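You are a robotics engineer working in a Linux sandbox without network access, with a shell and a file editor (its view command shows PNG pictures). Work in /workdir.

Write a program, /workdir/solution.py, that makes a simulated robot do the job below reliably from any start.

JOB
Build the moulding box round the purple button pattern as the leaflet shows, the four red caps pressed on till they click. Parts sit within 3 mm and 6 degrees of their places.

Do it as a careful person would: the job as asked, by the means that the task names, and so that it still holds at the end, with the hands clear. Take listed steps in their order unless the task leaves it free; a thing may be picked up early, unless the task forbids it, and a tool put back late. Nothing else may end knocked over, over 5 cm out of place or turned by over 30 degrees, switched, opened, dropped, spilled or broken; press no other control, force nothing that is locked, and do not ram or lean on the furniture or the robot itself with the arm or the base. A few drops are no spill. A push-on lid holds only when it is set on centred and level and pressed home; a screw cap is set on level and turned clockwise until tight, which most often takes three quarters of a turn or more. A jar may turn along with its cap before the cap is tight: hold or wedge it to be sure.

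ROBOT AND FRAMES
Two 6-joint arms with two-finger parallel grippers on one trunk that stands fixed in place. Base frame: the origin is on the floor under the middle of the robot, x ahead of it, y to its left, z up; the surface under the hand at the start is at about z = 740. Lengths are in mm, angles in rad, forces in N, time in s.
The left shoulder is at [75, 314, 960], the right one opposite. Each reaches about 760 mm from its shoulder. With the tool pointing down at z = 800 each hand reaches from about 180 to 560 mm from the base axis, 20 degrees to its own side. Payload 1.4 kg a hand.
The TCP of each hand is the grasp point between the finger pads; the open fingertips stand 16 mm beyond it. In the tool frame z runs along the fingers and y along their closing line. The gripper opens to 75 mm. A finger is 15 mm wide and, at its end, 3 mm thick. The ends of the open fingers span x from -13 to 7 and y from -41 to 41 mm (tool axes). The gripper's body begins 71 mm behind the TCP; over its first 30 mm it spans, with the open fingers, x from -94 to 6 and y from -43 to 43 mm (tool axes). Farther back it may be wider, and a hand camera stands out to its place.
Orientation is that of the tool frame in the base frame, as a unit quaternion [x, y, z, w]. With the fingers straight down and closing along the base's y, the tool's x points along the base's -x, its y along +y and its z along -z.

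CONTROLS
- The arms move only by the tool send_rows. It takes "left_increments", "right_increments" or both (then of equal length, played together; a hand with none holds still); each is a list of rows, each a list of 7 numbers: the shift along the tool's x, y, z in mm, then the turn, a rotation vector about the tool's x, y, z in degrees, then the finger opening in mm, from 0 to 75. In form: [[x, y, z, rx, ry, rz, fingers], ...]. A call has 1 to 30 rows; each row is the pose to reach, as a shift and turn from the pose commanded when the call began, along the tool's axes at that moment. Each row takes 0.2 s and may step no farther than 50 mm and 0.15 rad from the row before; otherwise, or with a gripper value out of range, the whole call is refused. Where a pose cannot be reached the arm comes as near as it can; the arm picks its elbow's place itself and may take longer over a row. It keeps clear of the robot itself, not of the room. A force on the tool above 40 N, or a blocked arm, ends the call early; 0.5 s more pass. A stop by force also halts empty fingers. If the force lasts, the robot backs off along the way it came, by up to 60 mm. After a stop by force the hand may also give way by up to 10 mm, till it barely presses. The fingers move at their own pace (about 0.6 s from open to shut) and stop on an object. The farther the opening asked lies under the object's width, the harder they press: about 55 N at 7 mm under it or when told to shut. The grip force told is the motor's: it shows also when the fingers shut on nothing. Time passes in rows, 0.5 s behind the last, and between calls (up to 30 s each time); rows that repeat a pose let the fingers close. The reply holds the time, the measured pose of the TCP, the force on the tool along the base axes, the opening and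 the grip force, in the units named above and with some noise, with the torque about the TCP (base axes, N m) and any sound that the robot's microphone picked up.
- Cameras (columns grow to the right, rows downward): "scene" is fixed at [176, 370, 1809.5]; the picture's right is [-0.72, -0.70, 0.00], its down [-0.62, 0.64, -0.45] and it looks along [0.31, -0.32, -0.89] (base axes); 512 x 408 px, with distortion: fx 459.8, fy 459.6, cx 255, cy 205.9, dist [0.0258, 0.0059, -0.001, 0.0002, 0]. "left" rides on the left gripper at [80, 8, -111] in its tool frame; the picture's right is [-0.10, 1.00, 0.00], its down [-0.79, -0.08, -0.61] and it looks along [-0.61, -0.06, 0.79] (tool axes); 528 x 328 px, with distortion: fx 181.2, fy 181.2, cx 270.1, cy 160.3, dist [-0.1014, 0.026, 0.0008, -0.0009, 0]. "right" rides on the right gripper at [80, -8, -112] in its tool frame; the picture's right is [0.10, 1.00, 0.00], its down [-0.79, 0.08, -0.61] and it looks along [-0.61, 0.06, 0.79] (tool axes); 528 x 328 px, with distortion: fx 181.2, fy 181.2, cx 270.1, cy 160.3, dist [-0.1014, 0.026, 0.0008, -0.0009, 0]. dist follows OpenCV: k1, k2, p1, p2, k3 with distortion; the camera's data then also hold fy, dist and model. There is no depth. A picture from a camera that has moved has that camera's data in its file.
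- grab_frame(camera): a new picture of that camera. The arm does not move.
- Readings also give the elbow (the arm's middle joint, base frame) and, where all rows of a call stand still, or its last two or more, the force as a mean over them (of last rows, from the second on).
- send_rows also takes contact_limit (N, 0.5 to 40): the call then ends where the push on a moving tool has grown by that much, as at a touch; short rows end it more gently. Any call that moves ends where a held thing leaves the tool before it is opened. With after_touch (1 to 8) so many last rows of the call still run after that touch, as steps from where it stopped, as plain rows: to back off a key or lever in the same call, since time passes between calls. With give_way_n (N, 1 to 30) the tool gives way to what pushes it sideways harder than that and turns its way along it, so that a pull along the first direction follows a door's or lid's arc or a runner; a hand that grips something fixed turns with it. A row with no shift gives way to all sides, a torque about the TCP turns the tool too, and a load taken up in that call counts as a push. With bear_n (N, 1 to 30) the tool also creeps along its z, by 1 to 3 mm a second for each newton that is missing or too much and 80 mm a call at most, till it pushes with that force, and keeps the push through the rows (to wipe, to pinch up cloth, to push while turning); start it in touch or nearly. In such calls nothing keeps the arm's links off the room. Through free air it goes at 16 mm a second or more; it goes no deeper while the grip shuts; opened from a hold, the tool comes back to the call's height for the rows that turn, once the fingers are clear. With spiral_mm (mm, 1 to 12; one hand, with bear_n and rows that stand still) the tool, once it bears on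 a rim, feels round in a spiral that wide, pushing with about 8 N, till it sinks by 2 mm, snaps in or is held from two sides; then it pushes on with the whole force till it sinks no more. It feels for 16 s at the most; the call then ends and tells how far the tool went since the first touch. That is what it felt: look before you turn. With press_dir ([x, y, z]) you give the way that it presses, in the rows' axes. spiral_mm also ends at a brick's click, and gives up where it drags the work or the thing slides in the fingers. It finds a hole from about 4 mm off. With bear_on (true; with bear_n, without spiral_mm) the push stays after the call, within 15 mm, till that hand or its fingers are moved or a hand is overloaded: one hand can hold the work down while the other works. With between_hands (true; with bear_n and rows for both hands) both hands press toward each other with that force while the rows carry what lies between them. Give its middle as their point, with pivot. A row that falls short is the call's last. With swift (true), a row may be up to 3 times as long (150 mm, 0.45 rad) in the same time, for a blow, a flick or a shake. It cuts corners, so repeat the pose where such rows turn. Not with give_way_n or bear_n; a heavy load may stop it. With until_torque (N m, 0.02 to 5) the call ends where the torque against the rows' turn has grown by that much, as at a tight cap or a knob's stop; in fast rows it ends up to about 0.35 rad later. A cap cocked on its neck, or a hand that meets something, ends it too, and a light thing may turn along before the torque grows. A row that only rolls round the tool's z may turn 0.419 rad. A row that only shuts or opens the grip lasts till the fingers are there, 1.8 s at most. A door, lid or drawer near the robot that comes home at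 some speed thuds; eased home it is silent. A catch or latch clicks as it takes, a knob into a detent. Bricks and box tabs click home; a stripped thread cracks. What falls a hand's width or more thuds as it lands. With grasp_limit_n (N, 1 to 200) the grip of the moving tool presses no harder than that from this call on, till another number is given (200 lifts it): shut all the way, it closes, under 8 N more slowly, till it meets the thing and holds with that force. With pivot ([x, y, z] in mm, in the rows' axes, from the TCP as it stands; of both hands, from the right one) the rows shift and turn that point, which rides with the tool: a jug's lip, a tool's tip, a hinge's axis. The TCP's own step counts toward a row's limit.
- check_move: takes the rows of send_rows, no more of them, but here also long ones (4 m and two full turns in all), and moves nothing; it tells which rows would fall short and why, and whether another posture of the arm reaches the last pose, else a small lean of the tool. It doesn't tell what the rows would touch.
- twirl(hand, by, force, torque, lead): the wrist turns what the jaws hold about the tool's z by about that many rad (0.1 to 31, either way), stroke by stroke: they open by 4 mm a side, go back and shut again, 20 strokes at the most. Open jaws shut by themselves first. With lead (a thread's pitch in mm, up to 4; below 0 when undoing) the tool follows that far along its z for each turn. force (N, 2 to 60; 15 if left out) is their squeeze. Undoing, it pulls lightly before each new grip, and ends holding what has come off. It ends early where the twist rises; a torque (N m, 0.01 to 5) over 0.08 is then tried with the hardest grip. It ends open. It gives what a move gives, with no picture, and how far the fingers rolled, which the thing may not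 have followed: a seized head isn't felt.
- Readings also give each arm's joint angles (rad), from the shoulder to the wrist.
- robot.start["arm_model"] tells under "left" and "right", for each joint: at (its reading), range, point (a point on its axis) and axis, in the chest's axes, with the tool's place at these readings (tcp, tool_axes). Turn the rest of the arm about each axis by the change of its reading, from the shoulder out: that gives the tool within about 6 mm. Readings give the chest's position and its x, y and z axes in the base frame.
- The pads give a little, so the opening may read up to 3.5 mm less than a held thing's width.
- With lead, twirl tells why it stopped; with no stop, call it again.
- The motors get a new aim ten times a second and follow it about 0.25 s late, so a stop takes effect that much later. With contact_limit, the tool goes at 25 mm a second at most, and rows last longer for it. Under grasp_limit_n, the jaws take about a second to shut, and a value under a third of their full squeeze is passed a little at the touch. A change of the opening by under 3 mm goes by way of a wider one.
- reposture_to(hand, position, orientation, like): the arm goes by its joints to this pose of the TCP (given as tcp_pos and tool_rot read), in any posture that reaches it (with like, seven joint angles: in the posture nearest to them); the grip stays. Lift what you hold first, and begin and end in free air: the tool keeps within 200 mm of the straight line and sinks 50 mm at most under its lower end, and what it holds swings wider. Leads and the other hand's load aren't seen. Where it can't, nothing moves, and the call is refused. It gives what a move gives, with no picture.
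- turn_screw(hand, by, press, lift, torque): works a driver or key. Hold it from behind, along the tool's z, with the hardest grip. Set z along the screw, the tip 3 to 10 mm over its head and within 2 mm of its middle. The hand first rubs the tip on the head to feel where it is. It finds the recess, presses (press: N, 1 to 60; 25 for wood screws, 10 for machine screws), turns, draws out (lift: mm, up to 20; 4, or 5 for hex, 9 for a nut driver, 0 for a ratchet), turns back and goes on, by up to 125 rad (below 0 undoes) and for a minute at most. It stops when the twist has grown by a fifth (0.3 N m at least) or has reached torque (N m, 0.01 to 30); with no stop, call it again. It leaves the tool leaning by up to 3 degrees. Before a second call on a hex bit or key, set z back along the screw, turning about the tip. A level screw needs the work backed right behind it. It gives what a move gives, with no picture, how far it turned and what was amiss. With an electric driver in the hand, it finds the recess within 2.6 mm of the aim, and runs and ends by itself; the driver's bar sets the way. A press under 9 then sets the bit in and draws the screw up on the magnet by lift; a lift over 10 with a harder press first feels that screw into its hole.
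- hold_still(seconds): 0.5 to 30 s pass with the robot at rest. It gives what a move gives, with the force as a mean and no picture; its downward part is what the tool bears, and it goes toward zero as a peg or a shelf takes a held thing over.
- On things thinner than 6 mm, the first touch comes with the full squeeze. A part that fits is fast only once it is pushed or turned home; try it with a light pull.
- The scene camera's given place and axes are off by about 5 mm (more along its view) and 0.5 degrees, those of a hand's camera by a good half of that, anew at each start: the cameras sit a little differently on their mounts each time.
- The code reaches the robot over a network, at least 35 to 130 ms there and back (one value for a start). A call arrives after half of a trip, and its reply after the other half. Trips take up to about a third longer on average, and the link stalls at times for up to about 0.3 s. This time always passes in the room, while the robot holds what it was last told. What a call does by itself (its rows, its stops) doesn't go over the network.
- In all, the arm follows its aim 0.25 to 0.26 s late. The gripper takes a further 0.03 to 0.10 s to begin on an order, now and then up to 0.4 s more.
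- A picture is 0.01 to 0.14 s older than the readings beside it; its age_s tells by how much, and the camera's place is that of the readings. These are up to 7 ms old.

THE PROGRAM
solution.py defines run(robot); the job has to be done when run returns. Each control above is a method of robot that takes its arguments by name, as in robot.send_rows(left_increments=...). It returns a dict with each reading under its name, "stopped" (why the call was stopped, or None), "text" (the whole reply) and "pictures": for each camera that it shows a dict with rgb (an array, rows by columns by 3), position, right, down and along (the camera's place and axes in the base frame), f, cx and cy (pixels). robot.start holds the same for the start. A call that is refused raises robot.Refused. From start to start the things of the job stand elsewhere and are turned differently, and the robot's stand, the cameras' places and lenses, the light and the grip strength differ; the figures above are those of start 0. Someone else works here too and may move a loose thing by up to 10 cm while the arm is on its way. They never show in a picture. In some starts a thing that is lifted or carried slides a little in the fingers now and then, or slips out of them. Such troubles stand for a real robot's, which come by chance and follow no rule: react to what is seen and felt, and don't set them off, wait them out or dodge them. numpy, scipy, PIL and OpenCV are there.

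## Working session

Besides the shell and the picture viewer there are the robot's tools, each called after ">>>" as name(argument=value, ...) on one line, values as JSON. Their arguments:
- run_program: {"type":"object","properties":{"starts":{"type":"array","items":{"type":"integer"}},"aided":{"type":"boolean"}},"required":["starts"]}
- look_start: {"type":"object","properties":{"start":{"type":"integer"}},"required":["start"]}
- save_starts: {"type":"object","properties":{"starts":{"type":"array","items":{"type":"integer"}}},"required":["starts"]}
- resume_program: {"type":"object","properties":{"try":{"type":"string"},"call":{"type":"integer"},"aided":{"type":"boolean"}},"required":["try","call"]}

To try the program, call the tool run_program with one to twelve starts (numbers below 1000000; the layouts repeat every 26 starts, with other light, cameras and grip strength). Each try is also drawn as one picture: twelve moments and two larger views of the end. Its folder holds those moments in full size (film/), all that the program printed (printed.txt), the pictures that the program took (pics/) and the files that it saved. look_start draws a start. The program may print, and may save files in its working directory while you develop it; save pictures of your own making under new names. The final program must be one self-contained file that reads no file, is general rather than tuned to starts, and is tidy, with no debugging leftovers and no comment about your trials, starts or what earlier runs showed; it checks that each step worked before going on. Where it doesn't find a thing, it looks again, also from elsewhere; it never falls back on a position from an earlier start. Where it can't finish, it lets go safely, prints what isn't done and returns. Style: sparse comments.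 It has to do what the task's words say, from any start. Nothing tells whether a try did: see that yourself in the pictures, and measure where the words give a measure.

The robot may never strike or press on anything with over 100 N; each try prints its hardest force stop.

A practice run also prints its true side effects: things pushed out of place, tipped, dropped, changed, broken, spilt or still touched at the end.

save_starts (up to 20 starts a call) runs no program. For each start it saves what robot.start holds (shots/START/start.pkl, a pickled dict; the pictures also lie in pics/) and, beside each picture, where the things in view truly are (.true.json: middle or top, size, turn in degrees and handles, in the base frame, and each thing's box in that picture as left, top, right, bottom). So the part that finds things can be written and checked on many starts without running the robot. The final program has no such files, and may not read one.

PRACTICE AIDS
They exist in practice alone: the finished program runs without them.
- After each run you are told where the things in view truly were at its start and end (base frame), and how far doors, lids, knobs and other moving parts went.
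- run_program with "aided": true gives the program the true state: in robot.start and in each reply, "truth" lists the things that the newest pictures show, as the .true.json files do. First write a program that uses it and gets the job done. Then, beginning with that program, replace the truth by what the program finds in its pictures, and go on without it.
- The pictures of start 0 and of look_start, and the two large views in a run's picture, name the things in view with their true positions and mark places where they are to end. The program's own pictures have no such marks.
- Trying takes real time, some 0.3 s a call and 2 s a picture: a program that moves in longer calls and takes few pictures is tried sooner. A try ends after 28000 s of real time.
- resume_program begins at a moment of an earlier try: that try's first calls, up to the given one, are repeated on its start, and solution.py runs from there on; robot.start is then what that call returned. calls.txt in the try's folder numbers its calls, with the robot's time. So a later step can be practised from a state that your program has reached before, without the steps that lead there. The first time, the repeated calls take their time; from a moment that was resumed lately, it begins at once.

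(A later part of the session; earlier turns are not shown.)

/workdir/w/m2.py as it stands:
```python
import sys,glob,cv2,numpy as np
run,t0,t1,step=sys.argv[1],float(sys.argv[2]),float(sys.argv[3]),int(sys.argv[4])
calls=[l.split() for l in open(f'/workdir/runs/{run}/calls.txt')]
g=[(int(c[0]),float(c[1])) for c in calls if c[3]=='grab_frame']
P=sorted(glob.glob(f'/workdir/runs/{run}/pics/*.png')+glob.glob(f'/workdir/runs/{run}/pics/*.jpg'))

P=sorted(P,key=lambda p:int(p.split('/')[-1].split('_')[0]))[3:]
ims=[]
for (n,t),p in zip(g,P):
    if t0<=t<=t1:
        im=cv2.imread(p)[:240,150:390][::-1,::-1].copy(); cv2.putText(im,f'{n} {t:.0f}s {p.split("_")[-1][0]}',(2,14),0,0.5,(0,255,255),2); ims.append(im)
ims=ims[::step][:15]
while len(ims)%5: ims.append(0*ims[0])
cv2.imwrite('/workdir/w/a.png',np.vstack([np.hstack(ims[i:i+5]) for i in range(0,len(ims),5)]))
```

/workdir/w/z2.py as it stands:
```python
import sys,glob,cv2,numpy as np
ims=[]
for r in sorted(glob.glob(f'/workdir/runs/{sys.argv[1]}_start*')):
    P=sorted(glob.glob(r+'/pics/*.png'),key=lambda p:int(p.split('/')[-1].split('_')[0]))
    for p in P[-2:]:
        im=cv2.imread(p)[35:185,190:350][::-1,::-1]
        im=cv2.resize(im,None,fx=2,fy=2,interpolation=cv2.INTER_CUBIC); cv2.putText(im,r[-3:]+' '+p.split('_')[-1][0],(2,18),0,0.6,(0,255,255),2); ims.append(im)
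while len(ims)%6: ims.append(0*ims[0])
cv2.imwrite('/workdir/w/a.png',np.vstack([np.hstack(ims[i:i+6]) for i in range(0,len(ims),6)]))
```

>>> run_program(starts=[539,540,541,542,543,544,545,546,547,548,560,564], aided=false)

```text
start 539: the program ran to its end; ended at 702 s after 510 calls; force stops 0; side effects: none; picture: runs/049_start539/film.png
truly, at the start (base frame, mm): purple button pattern middle [420.0, -5.0, 758.0], turned -148.0 degrees; green locating cone middle [508.0, 303.0, 759.0], turned -106.0 degrees; notched mould wall middle [595.0, 325.0, 773.0], turned -90.0 degrees; short mould wall middle [475.0, 325.0, 773.0], turned -90.0 degrees; green locating cone middle [417.0, 301.0, 759.0], turned -164.0 degrees; notched mould wall middle [655.0, 325.0, 773.0], turned -90.0 degrees; short mould wall middle [535.0, 325.0, 773.0], turned -90.0 degrees; grey sprue bridge middle [688.0, -251.0, 757.0], turned 157.0 degrees; yellow sprue pin middle [667.0, -93.0, 784.0], turned -173.0 degrees; red post cap middle [546.0, -169.0, 756.0], turned -127.0 degrees; red post cap middle [506.0, -59.0, 756.0], turned 63.0 degrees; red post cap middle [461.0, -263.0, 756.0], turned 26.0 degrees; red post cap middle [357.0, -140.0, 753.0], turned 5.0 degrees
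truly, at the end (base frame, mm): purple button pattern middle [566.0, 80.0, 773.0], turned -90.0 degrees; green locating cone middle [565.0, 26.0, 779.0], turned -128.0 degrees; notched mould wall middle [617.0, 80.0, 793.0], turned -90.0 degrees; short mould wall middle [565.0, 12.0, 793.0], turned 0.0 degrees; green locating cone middle [565.0, 133.0, 779.0], turned -10.0 degrees; notched mould wall middle [513.0, 79.0, 793.0], turned -90.0 degrees; short mould wall middle [565.0, 148.0, 793.0], turned -180.0 degrees; grey sprue bridge middle [565.0, 80.0, 815.0], turned 90.0 degrees; yellow sprue pin middle [564.0, 79.0, 815.0], turned -151.0 degrees; red post cap middle [513.0, 12.0, 824.0], turned -150.0 degrees; red post cap middle [617.0, 12.0, 824.0], turned 60.0 degrees; red post cap middle [513.0, 148.0, 824.0], turned -16.0 degrees; red post cap middle [617.0, 148.0, 824.0], turned 155.0 degrees
The moulding box is built.

start 540: the program ran to its end; ended at 742 s after 554 calls; force stops 0; side effects: none; picture: runs/049_start540/film.png
truly, at the start (base frame, mm): purple button pattern middle [346.0, 66.0, 758.0], turned -63.0 degrees; green locating cone middle [361.0, 295.0, 759.0], turned 103.0 degrees; notched mould wall middle [545.0, 225.0, 773.0], turned -90.0 degrees; short mould wall middle [425.0, 225.0, 773.0], turned -90.0 degrees; green locating cone middle [618.0, -252.0, 759.0], turned 124.0 degrees; notched mould wall middle [605.0, 225.0, 773.0], turned -90.0 degrees; short mould wall middle [485.0, 225.0, 773.0], turned -90.0 degrees; grey sprue bridge middle [633.0, -331.0, 759.0], turned 117.0 degrees; yellow sprue pin middle [466.0, -387.0, 784.0], turned 1.0 degrees; red post cap middle [591.0, -184.0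, 756.0], turned 129.0 degrees; red post cap middle [305.0, -158.0, 752.0], turned -56.0 degrees; red post cap middle [306.0, -240.0, 752.0], turned 59.0 degrees; red post cap middle [434.0, -153.0, 756.0], turned 10.0 degrees
truly, at the end (base frame, mm): purple button pattern middle [514.0, -21.0, 773.0], turned -90.0 degrees; green locating cone middle [515.0, 33.0, 779.0], turned -58.0 degrees; notched mould wall middle [566.0, -21.0, 793.0], turned -90.0 degrees; short mould wall middle [514.0, -88.0, 793.0], turned 0.0 degrees; notched mould wall middle [463.0, -21.0, 793.0], turned -90.0 degrees; short mould wall middle [514.0, 48.0, 793.0], turned 0.0 degrees; grey sprue bridge middle [514.0, -21.0, 815.0], turned 90.0 degrees; yellow sprue pin middle [514.0, -21.0, 815.0], turned -46.0 degrees; red post cap middle [463.0, 48.0, 824.0], turned 159.0 degrees; red post cap middle [567.0, 48.0, 824.0], turned 59.0 degrees; red post cap middle [463.0, -88.0, 824.0], turned 5.0 degrees; red post cap middle [567.0, -88.0, 824.0], turned -99.0 degrees
The moulding box is built.

start 541: the program ran to its end; ended at 770 s after 543 calls; force stops 0; side effects: none; picture: runs/049_start541/film.png
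truly, at the start (base frame, mm): purple button pattern middle [412.0, -203.0, 758.0], turned -78.0 degrees; green locating cone middle [383.0, 247.0, 759.0], turned -118.0 degrees; notched mould wall middle [595.0, 325.0, 773.0], turned -90.0 degrees; short mould wall middle [475.0, 325.0, 773.0], turned -90.0 degrees; green locating cone middle [565.0, 223.0, 759.0], turned -101.0 degrees; notched mould wall middle [655.0, 325.0, 773.0], turned -90.0 degrees; short mould wall middle [535.0, 325.0, 773.0], turned -90.0 degrees; grey sprue bridge middle [526.0, -283.0, 755.0], turned -173.0 degrees; yellow sprue pin middle [449.0, -280.0, 784.0], turned -69.0 degrees; red post cap middle [648.0, -192.0, 756.0], turned 147.0 degrees; red post cap middle [590.0, -299.0, 752.0], turned 21.0 degrees; red post cap middle [356.0, 173.0, 752.0], turned 71.0 degrees; red post cap middle [537.0, -132.0, 756.0], turned -76.0 degrees; slotted mould base middle [565.0, 80.0, 786.0], turned -90.0 degrees; mould work board middle [630.0, 80.0, 757.0], turned -90.0 degrees
truly, at the end (base frame, mm): purple button pattern middle [565.0, 80.0, 773.0], turned -90.0 degrees; green locating cone middle [565.0, 134.0, 779.0], turned 74.0 degrees; notched mould wall middle [617.0, 80.0, 793.0], turned -90.0 degrees; short mould wall middle [566.0, 12.0, 793.0], turned -180.0 degrees; notched mould wall middle [513.0, 79.0, 793.0], turned -90.0 degrees; short mould wall middle [564.0, 148.0, 793.0], turned -180.0 degrees; grey sprue bridge middle [565.0, 80.0, 815.0], turned -90.0 degrees; yellow sprue pin middle [566.0, 81.0, 815.0], turned -85.0 degrees; red post cap middle [513.0, 12.0, 824.0], turned 134.0 degrees; red post cap middle [617.0, 12.0, 824.0], turned 120.0 degrees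; red post cap middle [513.0, 148.0, 824.0], turned 161.0 degrees; red post cap middle [617.0, 148.0, 824.0], turned -31.0 degrees
The moulding box is built.

start 542: the program ran to its end; ended at 942 s after 642 calls; force stops 0; side effects: none; picture: runs/049_start542/film.png
truly, at the start (base frame, mm): purple button pattern middle [414.0, 273.0, 758.0], turned -8.0 degrees; green locating cone middle [622.0, 375.0, 759.0], turned 22.0 degrees; notched mould wall middle [595.0, 375.0, 773.0], turned -90.0 degrees; short mould wall middle [475.0, 375.0, 773.0], turned -90.0 degrees; green locating cone middle [424.0, -287.0, 748.0], turned 166.0 degrees; notched mould wall middle [655.0, 375.0, 773.0], turned -90.0 degrees; short mould wall middle [535.0, 375.0, 773.0], turned -90.0 degrees; grey sprue bridge middle [564.0, -68.0, 759.0], turned 163.0 degrees; yellow sprue pin middle [376.0, -194.0, 784.0], turned 76.0 degrees; red post cap middle [463.0, -95.0, 756.0], turned -95.0 degrees; red post cap middle [670.0, -207.0, 756.0], turned -110.0 degrees; red post cap middle [416.0, -2.0, 756.0], turned 155.0 degrees; red post cap middle [456.0, -195.0, 756.0], turned -137.0 degrees
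truly, at the end (base frame, mm): purple button pattern middle [564.0, 129.0, 773.0], turned -90.0 degrees; green locating cone middle [564.0, 183.0, 779.0], turned -48.0 degrees; notched mould wall middle [616.0, 129.0, 793.0], turned -90.0 degrees; short mould wall middle [564.0, 61.0, 793.0], turned 180.0 degrees; green locating cone middle [564.0, 76.0, 779.0], turned 23.0 degrees; notched mould wall middle [512.0, 129.0, 793.0], turned -90.0 degrees; short mould wall middle [565.0, 198.0, 793.0], turned 180.0 degrees; grey sprue bridge middle [564.0, 130.0, 815.0], turned 90.0 degrees; yellow sprue pin middle [564.0, 130.0, 815.0], turned 91.0 degrees; red post cap middle [617.0, 197.0, 824.0], turned -19.0 degrees; red post cap middle [513.0, 61.0, 824.0], turned -112.0 degrees; red post cap middle [617.0, 61.0, 824.0], turned -101.0 degrees; red post cap middle [513.0, 197.0, 824.0], turned -65.0 degrees
The pattern has slipped out of the fingers.
The moulding box is built.

start 543: the program ran to its end; ended at 808 s after 629 calls; force stops 0; side effects: none; picture: runs/049_start543/film.png
truly, at the start (base frame, mm): purple button pattern middle [385.0, -32.0, 758.0], turned -135.0 degrees; green locating cone middle [505.0, 219.0, 759.0], turned 126.0 degrees; notched mould wall middle [595.0, 225.0, 773.0], turned -90.0 degrees; short mould wall middle [475.0, 225.0, 773.0], turned -90.0 degrees; green locating cone middle [577.0, -152.0, 759.0], turned -17.0 degrees; notched mould wall middle [655.0, 225.0, 773.0], turned -90.0 degrees; short mould wall middle [535.0, 225.0, 773.0], turned -90.0 degrees; grey sprue bridge middle [501.0, -313.0, 759.0], turned -106.0 degrees; yellow sprue pin middle [451.0, -151.0, 784.0], turned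 -178.0 degrees; red post cap middle [559.0, -194.0, 756.0], turned -102.0 degrees; red post cap middle [608.0, -380.0, 756.0], turned 92.0 degrees; red post cap middle [463.0, -203.0, 756.0], turned 2.0 degrees; red post cap middle [415.0, -423.0, 747.0], turned -53.0 degrees
truly, at the end (base frame, mm): purple button pattern middle [565.0, -19.0, 773.0], turned -91.0 degrees; notched mould wall middle [617.0, -20.0, 793.0], turned -90.0 degrees; short mould wall middle [566.0, 49.0, 793.0], turned -180.0 degrees; green locating cone middle [565.0, 34.0, 779.0], turned 6.0 degrees; notched mould wall middle [513.0, -20.0, 793.0], turned -90.0 degrees; short mould wall middle [565.0, -88.0, 793.0], turned 0.0 degrees; grey sprue bridge middle [566.0, -19.0, 815.0], turned -90.0 degrees; yellow sprue pin middle [565.0, -19.0, 815.0], turned 152.0 degrees; red post cap middle [617.0, -87.0, 824.0], turned -96.0 degrees; red post cap middle [617.0, 49.0, 824.0], turned 121.0 degrees; red post cap middle [513.0, -87.0, 824.0], turned -160.0 degrees; red post cap middle [513.0, 49.0, 824.0], turned -105.0 degrees
The moulding box is built.

start 544: the program ran to its end; ended at 844 s after 606 calls; force stops 0; side effects: none; picture: runs/049_start544/film.png
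truly, at the start (base frame, mm): purple button pattern middle [416.0, 28.0, 758.0], turned 52.0 degrees; green locating cone middle [430.0, 184.0, 759.0], turned -20.0 degrees; notched mould wall middle [595.0, 225.0, 773.0], turned -90.0 degrees; short mould wall middle [475.0, 225.0, 773.0], turned -90.0 degrees; green locating cone middle [569.0, -220.0, 759.0], turned -18.0 degrees; notched mould wall middle [655.0, 225.0, 773.0], turned -90.0 degrees; short mould wall middle [535.0, 225.0, 773.0], turned -90.0 degrees; grey sprue bridge middle [619.0, -404.0, 755.0], turned -13.0 degrees; yellow sprue pin middle [411.0, -96.0, 784.0], turned -176.0 degrees; red post cap middle [535.0, -287.0, 756.0], turned 5.0 degrees; red post cap middle [506.0, -366.0, 756.0], turned -161.0 degrees; red post cap middle [528.0, -238.0, 756.0], turned 21.0 degrees; red post cap middle [436.0, -296.0, 756.0], turned 1.0 degrees
truly, at the end (base frame, mm): purple button pattern middle [565.0, -19.0, 773.0], turned -90.0 degrees; notched mould wall middle [617.0, -19.0, 793.0], turned -90.0 degrees; short mould wall middle [566.0, -87.0, 793.0], turned 0.0 degrees; green locating cone middle [565.0, -72.0, 779.0], turned -13.0 degrees; notched mould wall middle [514.0, -19.0, 793.0], turned -90.0 degrees; short mould wall middle [566.0, 49.0, 793.0], turned 0.0 degrees; grey sprue bridge middle [565.0, -18.0, 816.0], turned -90.0 degrees; yellow sprue pin middle [565.0, -19.0, 815.0], turned -80.0 degrees; red post cap middle [513.0, -87.0, 824.0], turned 9.0 degrees; red post cap middle [617.0, 49.0, 824.0], turned 150.0 degrees; red post cap middle [513.0, 49.0, 824.0], turned 17.0 degrees; red post cap middle [617.0, -87.0, 824.0], turned -61.0 degrees
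The moulding box is built.

start 545: the program ran to its end; ended at 781 s after 575 calls; force stops 0; side effects: none; picture: runs/049_start545/film.png
truly, at the start (base frame, mm): purple button pattern middle [405.0, 136.0, 758.0], turned -15.0 degrees; green locating cone middle [444.0, -182.0, 759.0], turned -35.0 degrees; notched mould wall middle [595.0, 225.0, 773.0], turned -90.0 degrees; short mould wall middle [475.0, 225.0, 773.0], turned -90.0 degrees; green locating cone middle [556.0, 123.0, 759.0], turned 169.0 degrees; notched mould wall middle [655.0, 225.0, 773.0], turned -90.0 degrees; short mould wall middle [535.0, 225.0, 773.0], turned -90.0 degrees; grey sprue bridge middle [703.0, -344.0, 757.0], turned -172.0 degrees; yellow sprue pin middle [390.0, -303.0, 784.0], turned -100.0 degrees; red post cap middle [514.0, -371.0, 756.0], turned 102.0 degrees; red post cap middle [629.0, -264.0, 756.0], turned 67.0 degrees; red post cap middle [636.0, -387.0, 756.0], turned -171.0 degrees; red post cap middle [443.0, -267.0, 756.0], turned 47.0 degrees; slotted mould base middle [565.0, -20.0, 786.0], turned -90.0 degrees; mould work board middle [630.0, -20.0, 757.0], turned -90.0 degrees
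truly, at the end (base frame, mm): purple button pattern middle [565.0, -19.0, 773.0], turned -90.0 degrees; notched mould wall middle [617.0, -20.0, 793.0], turned -90.0 degrees; short mould wall middle [565.0, -87.0, 793.0], turned 0.0 degrees; green locating cone middle [565.0, 35.0, 779.0], turned 118.0 degrees; notched mould wall middle [513.0, -20.0, 793.0], turned -90.0 degrees; short mould wall middle [565.0, 49.0, 793.0], turned 0.0 degrees; grey sprue bridge middle [566.0, -20.0, 816.0], turned -90.0 degrees; yellow sprue pin middle [565.0, -19.0, 815.0], turned -95.0 degrees; red post cap middle [617.0, -87.0, 824.0], turned 35.0 degrees; red post cap middle [513.0, 49.0, 824.0], turned 87.0 degrees; red post cap middle [617.0, 49.0, 824.0], turned -94.0 degrees; red post cap middle [513.0, -87.0, 824.0], turned -15.0 degrees
The bridge has shifted in the fingers.
The moulding box is built.

start 546: the program ran to its end; ended at 915 s after 657 calls; force stops 0; side effects: none; picture: runs/049_start546/film.png
truly, at the start (base frame, mm): purple button pattern middle [369.0, 282.0, 758.0], turned 179.0 degrees; green locating cone middle [517.0, 275.0, 759.0], turned -149.0 degrees; notched mould wall middle [545.0, 275.0, 773.0], turned -90.0 degrees; short mould wall middle [425.0, 275.0, 773.0], turned -90.0 degrees; green locating cone middle [322.0, 135.0, 759.0], turned -106.0 degrees; notched mould wall middle [605.0, 275.0, 773.0], turned -90.0 degrees; short mould wall middle [485.0, 275.0, 773.0], turned -90.0 degrees; grey sprue bridge middle [370.0, -242.0, 759.0], turned -23.0 degrees; yellow sprue pin middle [521.0, -179.0, 784.0], turned -17.0 degrees; red post cap middle [569.0, -320.0, 756.0], turned -137.0 degrees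; red post cap middle [323.0, 30.0, 756.0], turned -59.0 degrees; red post cap middle [605.0, -122.0, 756.0], turned -31.0 degrees; red post cap middle [351.0, -27.0, 756.0], turned -139.0 degrees; slotted mould base middle [515.0, 30.0, 786.0], turned -90.0 degrees; mould work board middle [580.0, 30.0, 757.0], turned -90.0 degrees
truly, at the end (base frame, mm): purple button pattern middle [515.0, 30.0, 773.0], turned -90.0 degrees; notched mould wall middle [567.0, 30.0, 793.0], turned -90.0 degrees; short mould wall middle [515.0, -38.0, 793.0], turned 0.0 degrees; notched mould wall middle [463.0, 30.0, 793.0], turned -90.0 degrees; short mould wall middle [516.0, 99.0, 793.0], turned 180.0 degrees; grey sprue bridge middle [514.0, 30.0, 816.0], turned -90.0 degrees; yellow sprue pin middle [515.0, 30.0, 815.0], turned 60.0 degrees; red post cap middle [463.0, -38.0, 824.0], turned -97.0 degrees; red post cap middle [567.0, 98.0, 824.0], turned -97.0 degrees; red post cap middle [567.0, -38.0, 824.0], turned -24.0 degrees; red post cap middle [463.0, 98.0, 824.0], turned 10.0 degrees
The moulding box is built.

start 547: the program ran to its end; ended at 770 s after 601 calls; force stops 0; side effects: none; picture: runs/049_start547/film.png
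truly, at the start (base frame, mm): purple button pattern middle [439.0, 219.0, 758.0], turned -3.0 degrees; green locating cone middle [487.0, -52.0, 759.0], turned -178.0 degrees; notched mould wall middle [645.0, 325.0, 773.0], turned -90.0 degrees; short mould wall middle [525.0, 325.0, 773.0], turned -90.0 degrees; green locating cone middle [460.0, -266.0, 759.0], turned 65.0 degrees; notched mould wall middle [705.0, 325.0, 773.0], turned -90.0 degrees; short mould wall middle [585.0, 325.0, 773.0], turned -90.0 degrees; grey sprue bridge middle [660.0, -293.0, 756.0], turned -115.0 degrees; yellow sprue pin middle [473.0, 115.0, 784.0], turned -47.0 degrees; red post cap middle [423.0, -137.0, 756.0], turned -174.0 degrees; red post cap middle [554.0, -78.0, 756.0], turned 75.0 degrees; red post cap middle [614.0, -186.0, 756.0], turned -90.0 degrees; red post cap middle [511.0, -279.0, 756.0], turned 93.0 degrees
truly, at the end (base frame, mm): purple button pattern middle [614.0, 80.0, 773.0], turned -90.0 degrees; notched mould wall middle [666.0, 80.0, 793.0], turned -90.0 degrees; short mould wall middle [615.0, 12.0, 793.0], turned 180.0 degrees; notched mould wall middle [562.0, 80.0, 793.0], turned -90.0 degrees; short mould wall middle [615.0, 148.0, 793.0], turned 180.0 degrees; grey sprue bridge middle [615.0, 80.0, 815.0], turned -90.0 degrees; yellow sprue pin middle [615.0, 79.0, 815.0], turned -61.0 degrees; red post cap middle [667.0, 12.0, 824.0], turned -106.0 degrees; red post cap middle [667.0, 148.0, 824.0], turned 104.0 degrees; red post cap middle [563.0, 12.0, 824.0], turned -93.0 degrees; red post cap middle [563.0, 148.0, 824.0], turned 161.0 degrees
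The moulding box is built.

start 548: the program ran to its end; ended at 814 s after 582 calls; force stops 0; side effects: none; picture: runs/049_start548/film.png
truly, at the start (base frame, mm): purple button pattern middle [334.0, -63.0, 758.0], turned 109.0 degrees; green locating cone middle [338.0, 158.0, 759.0], turned -73.0 degrees; notched mould wall middle [545.0, 275.0, 773.0], turned -90.0 degrees; short mould wall middle [425.0, 275.0, 773.0], turned -90.0 degrees; green locating cone middle [355.0, -166.0, 759.0], turned -38.0 degrees; notched mould wall middle [605.0, 275.0, 773.0], turned -90.0 degrees; short mould wall middle [485.0, 275.0, 773.0], turned -90.0 degrees; grey sprue bridge middle [574.0, -288.0, 757.0], turned 178.0 degrees; yellow sprue pin middle [392.0, -320.0, 784.0], turned 158.0 degrees; red post cap middle [486.0, -216.0, 756.0], turned -106.0 degrees; red post cap middle [330.0, -331.0, 756.0], turned 177.0 degrees; red post cap middle [380.0, -243.0, 756.0], turned -60.0 degrees; red post cap middle [465.0, -395.0, 747.0], turned 9.0 degrees; slotted mould base middle [515.0, 30.0, 786.0], turned -90.0 degrees; mould work board middle [580.0, 30.0, 757.0], turned -90.0 degrees
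truly, at the end (base frame, mm): purple button pattern middle [515.0, 31.0, 773.0], turned -90.0 degrees; notched mould wall middle [567.0, 30.0, 793.0], turned -90.0 degrees; short mould wall middle [515.0, 99.0, 793.0], turned -180.0 degrees; notched mould wall middle [463.0, 30.0, 793.0], turned -90.0 degrees; short mould wall middle [516.0, -37.0, 793.0], turned 0.0 degrees; grey sprue bridge middle [514.0, 30.0, 815.0], turned -90.0 degrees; yellow sprue pin middle [515.0, 30.0, 816.0], turned -162.0 degrees; red post cap middle [463.0, 98.0, 824.0], turned -171.0 degrees; red post cap middle [567.0, -37.0, 824.0], turned -123.0 degrees; red post cap middle [567.0, 99.0, 824.0], turned -1.0 degrees; red post cap middle [463.0, -38.0, 824.0], turned 31.0 degrees
The moulding box is built.

start 560: the program ran to its end; ended at 791 s after 575 calls; force stops 0; side effects: none; picture: runs/049_start560/film.png
truly, at the start (base frame, mm): purple button pattern middle [345.0, 46.0, 758.0], turned -148.0 degrees; green locating cone middle [406.0, 246.0, 759.0], turned -97.0 degrees; notched mould wall middle [545.0, 175.0, 773.0], turned -90.0 degrees; short mould wall middle [425.0, 175.0, 773.0], turned -90.0 degrees; green locating cone middle [400.0, -208.0, 759.0], turned -65.0 degrees; notched mould wall middle [605.0, 175.0, 773.0], turned -90.0 degrees; short mould wall middle [485.0, 175.0, 773.0], turned -90.0 degrees; grey sprue bridge middle [605.0, -387.0, 757.0], turned 178.0 degrees; yellow sprue pin middle [329.0, -390.0, 784.0], turned -58.0 degrees; red post cap middle [310.0, -152.0, 754.0], turned 153.0 degrees; red post cap middle [322.0, -308.0, 756.0], turned -13.0 degrees; red post cap middle [399.0, -247.0, 756.0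], turned 95.0 degrees; red post cap middle [399.0, -446.0, 753.0], turned -138.0 degrees; slotted mould base middle [515.0, -70.0, 786.0], turned -90.0 degrees; mould work board middle [580.0, -70.0, 757.0], turned -90.0 degrees
truly, at the end (base frame, mm): purple button pattern middle [515.0, -70.0, 773.0], turned -90.0 degrees; notched mould wall middle [567.0, -69.0, 793.0], turned -90.0 degrees; short mould wall middle [515.0, -138.0, 793.0], turned -180.0 degrees; notched mould wall middle [463.0, -70.0, 793.0], turned -90.0 degrees; short mould wall middle [516.0, -1.0, 793.0], turned 0.0 degrees; grey sprue bridge middle [515.0, -69.0, 815.0], turned -90.0 degrees; yellow sprue pin middle [515.0, -69.0, 815.0], turned -65.0 degrees; red post cap middle [567.0, -1.0, 824.0], turned -71.0 degrees; red post cap middle [463.0, -2.0, 824.0], turned -87.0 degrees; red post cap middle [463.0, -138.0, 824.0], turned 127.0 degrees; red post cap middle [567.0, -137.0, 824.0], turned -75.0 degrees
The cap has shifted in the fingers.
The moulding box is built.

start 564: the program ran to its end; ended at 2143 s after 1518 calls; force stops 0; side effects: none; picture: runs/049_start564/film.png
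truly, at the start (base frame, mm): purple button pattern middle [452.0, 155.0, 758.0], turned 17.0 degrees; green locating cone middle [512.0, 245.0, 759.0], turned -9.0 degrees; notched mould wall middle [645.0, 175.0, 773.0], turned -90.0 degrees; short mould wall middle [525.0, 175.0, 773.0], turned -90.0 degrees; green locating cone middle [504.0, -63.0, 759.0], turned -115.0 degrees; notched mould wall middle [705.0, 175.0, 773.0], turned -90.0 degrees; short mould wall middle [585.0, 175.0, 773.0], turned -90.0 degrees; grey sprue bridge middle [703.0, -461.0, 755.0], turned 21.0 degrees; yellow sprue pin middle [492.0, -310.0, 784.0], turned 57.0 degrees; red post cap middle [551.0, -378.0, 756.0], turned 5.0 degrees; red post cap middle [537.0, -212.0, 756.0], turned -167.0 degrees; red post cap middle [702.0, -318.0, 756.0], turned -40.0 degrees; red post cap middle [409.0, -245.0, 753.0], turned 8.0 degrees
truly, at the end (base frame, mm): purple button pattern middle [616.0, -70.0, 773.0], turned -90.0 degrees; green locating cone middle [615.0, -123.0, 779.0], turned 92.0 degrees; notched mould wall middle [671.0, 105.0, 760.0], turned -90.0 degrees; short mould wall middle [526.0, 175.0, 773.0], turned -90.0 degrees; green locating cone middle [616.0, -16.0, 779.0], turned -137.0 degrees; notched mould wall middle [667.0, -70.0, 793.0], turned -90.0 degrees; short mould wall middle [586.0, 175.0, 773.0], turned -90.0 degrees; grey sprue bridge middle [704.0, -462.0, 755.0], turned 21.0 degrees; yellow sprue pin middle [492.0, -310.0, 784.0], turned 57.0 degrees; red post cap middle [551.0, -378.0, 756.0], turned 5.0 degrees; red post cap middle [537.0, -212.0, 756.0], turned -167.0 degrees; red post cap middle [702.0, -318.0, 756.0], turned -40.0 degrees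; red post cap middle [408.0, -245.0, 753.0], turned 9.0 degrees
The notched wall has slipped out of the fingers.
Stopped: the notched wall would not go into its place
Not done: notched wall, short wall, short wall, cap, cap, cap, cap, bridge, pin
```

View /workdir/runs/049_start564/film.png

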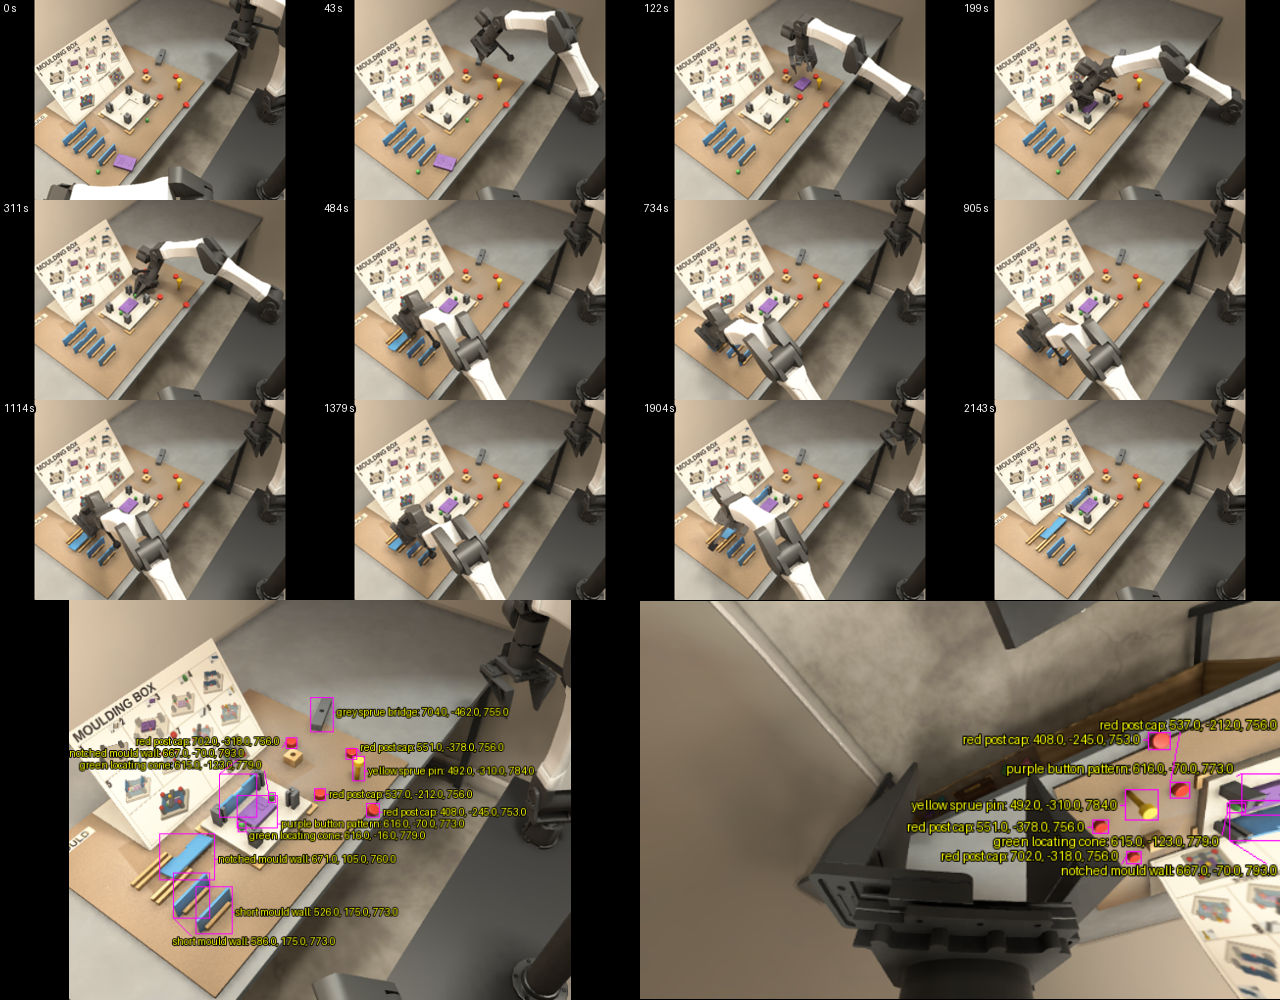

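```bash
cd /workdir && python3 w/m2.py 049_start564 380 800 4; cp w/a.png w/b.png; python3 w/z2.py 049
```

```text
(no output)
```

View /workdir/w/b.png

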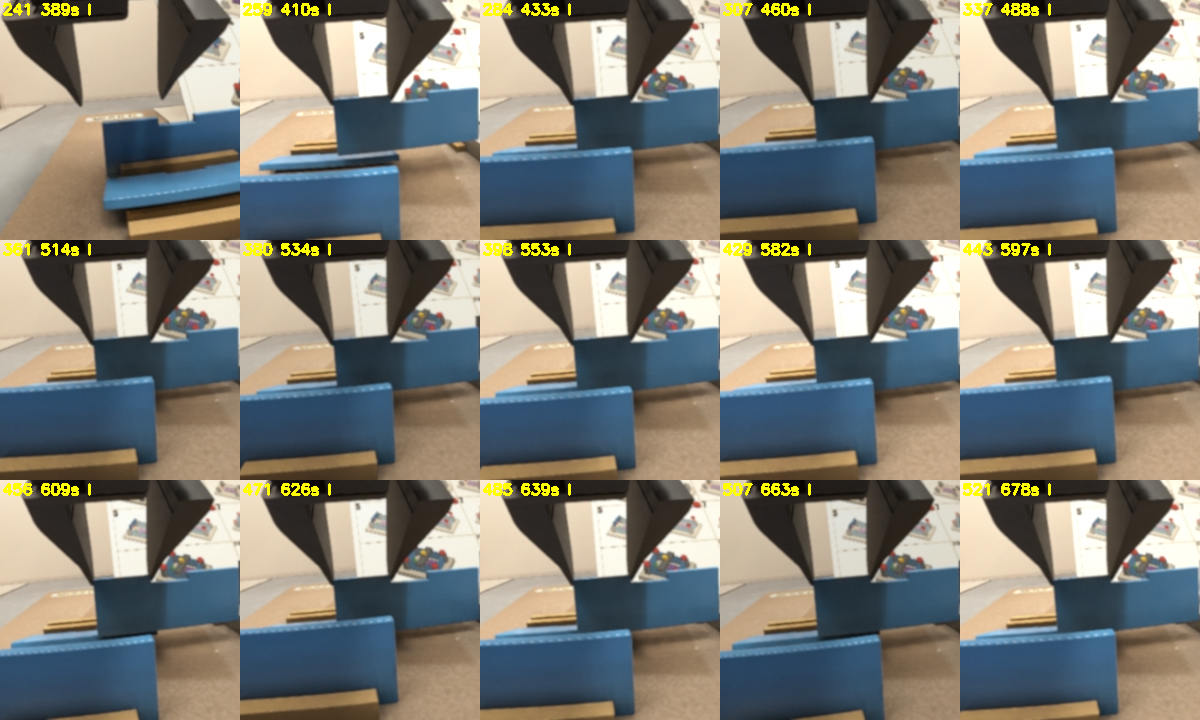

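View /workdir/w/a.png

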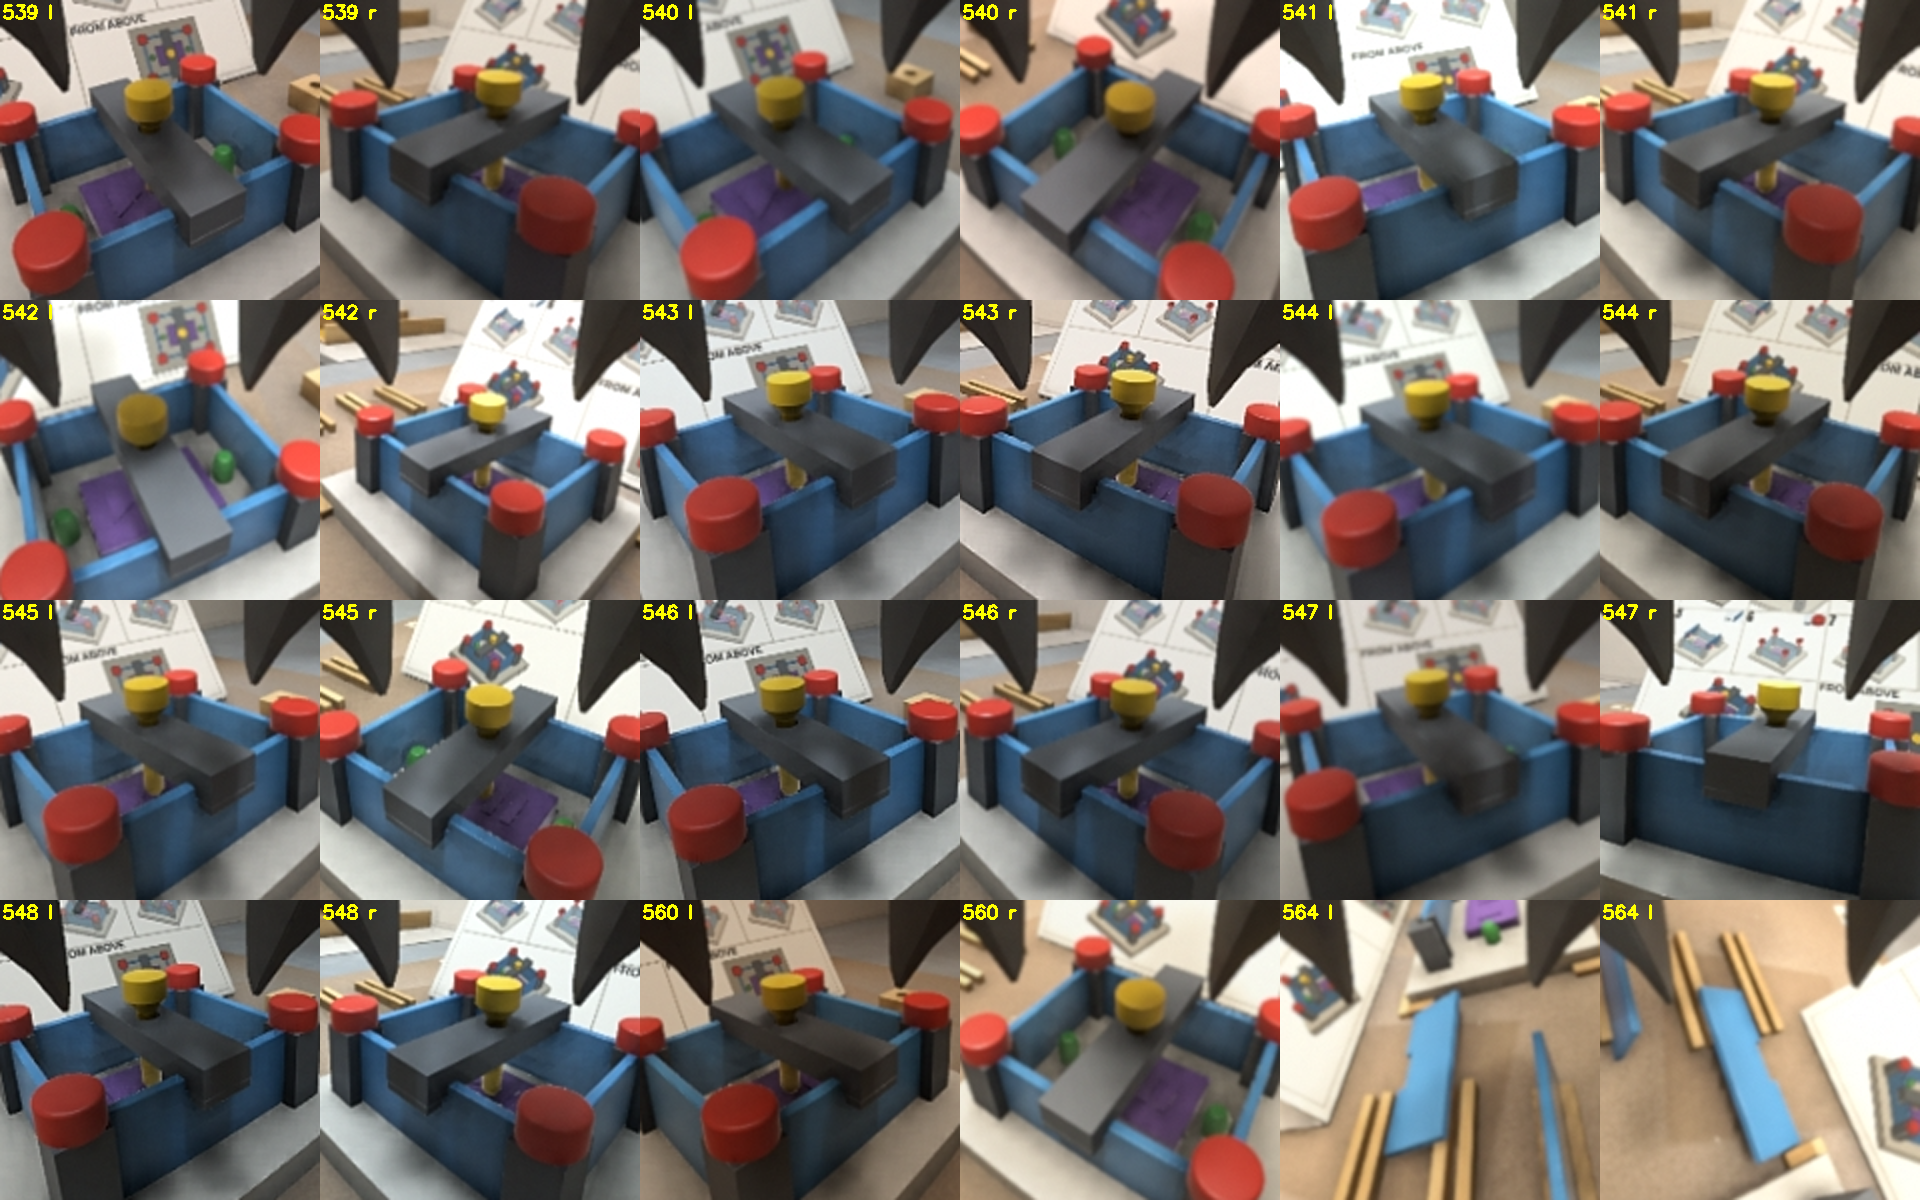

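```bash
cd /workdir && python3 - <<'E'
import glob,cv2,numpy as np
run='049_start564'
calls=[l.split() for l in open(f'runs/{run}/calls.txt')]
g=[(int(c[0]),float(c[1])) for c in calls if c[3]=='grab_frame']
P=sorted(glob.glob(f'runs/{run}/pics/*.png'),key=lambda p:int(p.split('/')[-1].split('_')[0]))[3:]
print(len(g),len(P))
L=[(n,t,p) for (n,t),p in zip(g,P) if t>1330]
print([(n,round(t),p.split('/')[-1][:-4]) for n,t,p in L])
ims=[]
for n,t,p in L[::max(1,len(L)//32+1)]:
    im=cv2.imread(p)[:240,150:390][::-1,::-1].copy(); cv2.putText(im,f'{n} {t:.0f}s {p.split("_")[-1][0]}',(2,14),0,0.5,(0,255,255),2); ims.append(im)
while len(ims)%7: ims.append(0*ims[0])
cv2.imwrite('w/a.png',np.vstack([np.hstack(ims[i:i+7]) for i in range(0,len(ims),7)]))
E
ls shots | head -30 | tr '\n' ' '; sed -n 1,30p src/3_kit.py; sed -n 85,186p src/3_kit.py; nproc
```

```text
333 333
[(1153, 1336, '1214_left'), (1156, 1340, '1217_left'), (1161, 1345, '1222_left'), (1165, 1348, '1226_left'), (1169, 1351, '1230_left'), (1177, 1360, '1238_left'), (1180, 1364, '1241_left'), (1189, 1373, '1250_left'), (1198, 1381, '1260_left'), (1207, 1389, '1269_left'), (1219, 1402, '1281_left'), (1222, 1405, '1284_left'), (1229, 1412, '1291_left'), (1233, 1416, '1295_left'), (1237, 1419, '1299_left'), (1244, 1427, '1306_left'), (1247, 1430, '1309_left'), (1252, 1435, '1314_left'), (1256, 1440, '1318_left'), (1259, 1443, '1321_left'), (1266, 1458, '1329_left'), (1268, 1460, '1331_left'), (1272, 1463, '1335_left'), (1279, 1470, '1342_left'), (1281, 1471, '1344_left'), (1291, 1483, '1354_left'), (1294, 1486, '1357_left'), (1298, 1490, '1361_left'), (1302, 1501, '1365_left'), (1306, 1511, '1369_left'), (1309, 1524, '1372_left'), (1312, 1528, '1375_left'), (1320, 1542, '1384_left'), (1328, 1562, '1392_right'), (1336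, 1582, '1400_left'), (1340, 1591, '1404_left'), (1344, 1607, '1408_left'), (1348, 1616, '1413_left'), (1352, 1632, '1417_left'), (1356, 1642, '1421_left'), (1360, 1658, '1425_left'), (1364, 1667, '1429_left'), (1368, 1683, '1433_left'), (1372, 1693, '1437_left'), (1376, 1709, '1442_left'), (1380, 1718, '1446_left'), (1384, 1734, '1450_left'), (1388, 1743, '1454_left'), (1392, 1758, '1458_left'), (1396, 1767, '1462_left'), (1400, 1783, '1466_left'), (1404, 1792, '1470_left'), (1408, 1808, '1475_left'), (1412, 1817, '1479_left'), (1416, 1832, '1483_left'), (1420, 1841, '1487_left'), (1424, 1857, '1491_left'), (1428, 1866, '1495_left'), (1432, 1881, '1499_left'), (1436, 1890, '1503_left'), (1440, 1906, '1508_left'), (1444, 1915, '1512_left'), (1448, 1931, '1516_left'), (1452, 1940, '1520_left'), (1456, 1955, '1524_left'), (1460, 1964, '1528_left'), (1464, 1979, '1532_left'), (1468, 1988, '1536_left'), (1472, 2003, '1540_left'), (1476, 2012, '1545_left'), (1480, 2028, '1549_left'), (1484, 2037, '1553_left'), (1488, 2053, '1557_left'), (1492, 2062, '1561_left'), (1496, 2077, '1565_left'), (1500, 2086, '1569_left'), (1504, 2102, '1573_left'), (1508, 2112, '1577_left'), (1512, 2127, '1582_left'), (1516, 2136, '1586_left')]
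0 1 10 11 12 13 14 15 16 17 18 19 2 20 21 22 23 24 25 3 4 5 6 7 8 9 

# ---------------------------------------------------------------- the kit
# All places are in the base's frame: its middle at board level, x toward the leaflet, y toward the wall racks.

BENCH_LEVEL, TABLE, PLATE, POCKET, POST, STUD, WALL, NOTCH = 748.5, -8.5, 20.0, 15.3, 68.0, 6.8, 47.5, 40.7
POSTS = [(52, 68), (52, -68), (-52, 68), (-52, -68)]
PEGS = [(0, 54), (0, -54)]
RACKS, RACK_Y, RAIL = {"short wall": (-90, -30), "notched wall": (30, 90)}, 245, 11.8
RAILS = [(-90, 34.8), (-30, 34.8), (30, 49.9), (90, 49.9)]
RELIEF = [[(-29, -11), (-29, 11), (-9, 0)]] + [[(x, -11), (x, 11), (x + 7, 11), (x + 7, -11)] for x in (8, 20)]
PINCH, TIP_CORNERS = np.array([0, 0, 9.0]), np.array([(5.7, 0, 15.3), (-6, 0, 15.3)])
PAD = np.array([(x, 0, z) for z in range(-21, 16, 3) for x in range(-15, 6, 2) if x > 0.93 * z - 20.5])
QUARTERS = list(itertools.product((-1, 1), (-1, 1)))


def board_shape():
    solids = [box((-199.6, 329.1), (-369.3, 369.3), (TABLE, 0), "board"),
              box((-230, 700), (-800, 800), (-40, TABLE), "table", marked=False),
              box((27.1, 62.9), (-217.9, -182.1), (0, 25.9), "wood"),
              Solid([(x + d, y, z) for x, z in ((132.2, 6.2), (283.1, 268.4)) for y in (-209.7, 209.7) for d in (0, 2)],
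                    "paper")]
    for s, t in QUARTERS:
        solids.append(box((s * 85.9, s * 95.4), (t * 75.8, t * 110.4), (0, 7.85), "wood"))
        solids.append(box((s * 60.8, s * 95.4), (t * 100.8, t * 110.4), (0, 7.85), "wood"))
    for (x, half), s in itertools.product(RAILS, (-1, 1)):
        solids.append(box((x + s * 3.7, x + s * 11.3), (RACK_Y - half, RACK_Y + half), (0, RAIL), "wood"))
    return Shape(solids)


class Kind:
    """A sort of part. Its frame stands in the middle of its foot, with x along its length.

    grips: (centre, closing axis, width, degrees that the jaws may be aslant, cost). A centre off the middle plane is
    for a wall that lies on that face, and tells where the fingertips' lowest corner goes.
    entry: the height from which it is let into its seat. lets: (height, roll, pitch, cost) at which it may be let go.
    """

    def __init__(self, name, solids, middle, spins, rests, grips, entry, lets):
        self.name, self.shape, self.middle = name, Shape(solids), np.array([0, 0, middle])
        self.grips, self.entry = grips, entry
        self.colour = STUFF[solids[0].stuff]
        self.radius = np.linalg.norm(self.shape.corners - self.middle, axis=1).max()
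        self.round = spins > 2
        self.points = np.vstack([s.skin(min(6, self.radius / 4)) for s in solids if s.marked]
                                + [self.shape.corners] * (name in RACKS))
        self.spins = np.array([frame(R=turn(Z, a)) for a in np.arange(spins) * 360 / spins])
        self.rests = [np.eye(3)] + [turn(axis, degrees) for axis, degrees in rests]
        self.lets = np.unique(np.vstack([np.array([(0, 0, 0, 0)] + lets) * [1, s, s, 1] for s in (-1, 1)]), axis=0)

    def admits(self, grasp, width):
        """Whether the opened hand keeps clear of the part."""
        points, room = hand_points(round(width + 6))
        return all((self.shape.clearance(apply(grasp, points[some]), 8) > room[some]).all()
                   for some in (slice(0, None, 9), slice(None)))

    def padded(self, grasp, width, slack=0.0):
        """How many points of the pad that has fewer lie on the part."""
        pads = np.vstack([PAD + s * (width / 2 - 1) * Y for s in (-1, 1)])
        return (self.shape.clearance(apply(grasp, pads), 9) < slack).reshape(2, -1).sum(1).min()

    def grasps(self):
        """The tool poses, in the part's frame, that the grips allow."""
        rows = []
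        for centre, axis, width, slant, cost in self.grips:
            face = np.sign(centre[1]) * Y
            for R in leanings(axis, 6):
                pose = frame(centre, R) @ frame(-TIP_CORNERS[np.argmax(TIP_CORNERS @ (face @ R))] if face.any() else -PINCH)
                if (not face.any() or face @ R[:, 2] > 0.55) and self.admits(pose, width):
                    rows.append((pose, width, cost, slant))
        return Grasps(*map(np.array, zip(*rows)))

    def spare_grasps(self):
        """Tool poses all over the part, for when it has fallen awkwardly."""
        rows = []
        for solid, axis in itertools.product(self.shape.solids, [Y] if self.round else [X, Y, Z]):
            size = np.ptp(solid.corners, axis=0)
            width = size @ axis
            if width > 60 or not solid.marked or STUFF[solid.stuff] != self.colour:
                continue
            steps = [np.linspace(-s / 2, s / 2, 1 + (s > 0) * (2 + int(s / 20))) for s in size * (1 - axis)]
            for spot, R, depth in itertools.product(itertools.product(*steps), leanings(axis, 15), (1, 7)):
                pose = frame(solid.centre + spot, R) @ frame(depth * Z - TIP_CORNERS.mean(0))
                hold, pinch = self.padded(pose, width), apply(pose, PINCH)
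                if hold > 3 and not (self.round and abs(pinch[0]) > 4.5) and self.admits(pose, width):
                    play = sum(3 * (self.padded(pose @ frame(-back * Z), width) > 3) for back in (3, 6, 9))
                    slant = np.clip(math.degrees(2 * play / width), 2, 20)
                    rows.append((pose, width, 3 + 30 / hold + norm(pinch - self.middle) / 20, slant))
        return Grasps(*map(np.array, zip(*rows)))


def kit():
    over, sides = (X, 180), [(X, 90), (X, -90)]
    relief = [Solid([(x, y, z) for x, y in ring for z in (16, 18)], "purple", False) for ring in RELIEF]
    thick, faces, ears = (-2.87, 2.87), (-1.3, 1.3), (-39.25, 39.25)
    wall_lets, pitches = [(8, 0, 0, 0.6), (16, 0, 0, 1), (16, 2, 0, 1.6), (24, 2, 0, 3)], [(0, 0, 5, 1), (0, 0, 10, 3)]
    kinds = [
        Kind("pattern", [box((-39.95, 39.95), (-26.95, 26.95), (0, 16), "purple", 0.7)] + relief, 8, 1, [over] + sides,
             [((x, 0, z), Y, 54, 10, abs(x) / 30 + (z > 14) * 0.3) for x in (-24, -12, 0, 12, 24) for z in (14, 16)],
             PLATE - POCKET, [(0, 4, 0, 0.7), (0, 8, 0, 2), (0, 12, 0, 4)]),
        Kind("cone", [lathe([(7.87, 0), (7.87, 12.6), (5.25, 19.25), (4.4, 19.9)], "green")], 10, 36, [sides[0], over],
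             [((x, 0, z), Y, 16, 12, cost)
              for x, z, cost in ((0, 8, 0.5), (0, 11, 0), (0, 13, 0.3), (0, 15, 1), (0, 17, 2), (3.5, 9, 2))],
             STUD, pitches + [(2.5, 0, 0, 1), (2.5, 0, 5, 2)]),
        Kind("notched wall", [box((-62.5, 62.5), thick, (0, NOTCH), "blue", 0.6)]
             + [box((s * 15.9, s * 62.5), thick, (0, WALL), "blue", 0.6) for s in (-1, 1)], 23, 2, sides + [over],
             [((x, 0, z), Y, 6, 18, abs(x) / 40 + (z > 30) * 0.2) for x in (-24, -12, 0, 12, 24) for z in (29, 36)]
             + [((x, 0, z), X, 46.5, 3, 1.2 + (z - 50) / 2) for x in ears for z in (48.7, 50, 50.7)]
             + [((x, y, z), X, 46.5, 2, z - 40) for x in ears for y in faces for z in (45, 46.7, 48.3)]
             + [((x, y, WALL / 2), Z, WALL, 2, 2) for x in (-30, 30) for y in faces],
             POST - PLATE, wall_lets),
        Kind("short wall", [box((-46.4, 46.4), thick, (0, WALL), "blue", 0.7)], 23.7, 2, [sides[0], (Y, 90)],
             [((x, 0, z), Y, 6, 18, abs(x) / 40 + (z - 36) / 20) for x in range(-30, 31, 10) for z in (36, 43)]
             + [((x, y, WALL / 2), Z, WALL, 2, 2) for x in (-30, -10, 10, 30) for y in faces],
             POST - PLATE, wall_lets),
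        Kind("cap", [lathe([(13.8, 0), (13.8, 12.9), (12.8, 13.9)], "red")], 7, 36, [over, sides[0]],
             [((0, 0, z), Y, 28, 12, cost) for z, cost in ((3, 1), (7, 0.6), (11, 0), (12.5, 0.4))], STUD, pitches),
        Kind("bridge", [box((-66.2, 66.2), (-15, 15), (4, 20.4), "grey")]
             + [box((s * 57.1, s * 66.2), (-15, 15), (0, 20.4), "grey") for s in (-1, 1)]
             + [lathe([(6.8, 3.9), (6.8, 20.5)], "hole", facets=16)], 12, 2, sides + [over],
             [((x, 0, z), Y, 30, 24, abs(x) / 30 + (z - 14) / 10) for x in (-30, -15, 0, 15, 30) for z in (14, 18)],
             WALL - NOTCH, [(0, 5, 0, 1), (0, 10, 0, 3)]),
        Kind("pin", [lathe([(3.95, 0), (5.75, 3), (5.75, 51)], "yellow", facets=16),
                     lathe([(5.75, 50.5), (12.7, 58.2), (12.7, 70.8), (12, 71.5)], "yellow")], 52, 36, [sides[0], over],
             [((0, 0, z), Y, 26, 12, cost) for z, cost in ((66, 0), (68, 0.3))], 45, [(10, 0, 0, 0.5), (20, 0, 0, 1)]),
    ]
    return {kind.name: kind for kind in kinds}


BOARD, BASE, KINDS = board_shape(), base_shape(), kit()
2
```

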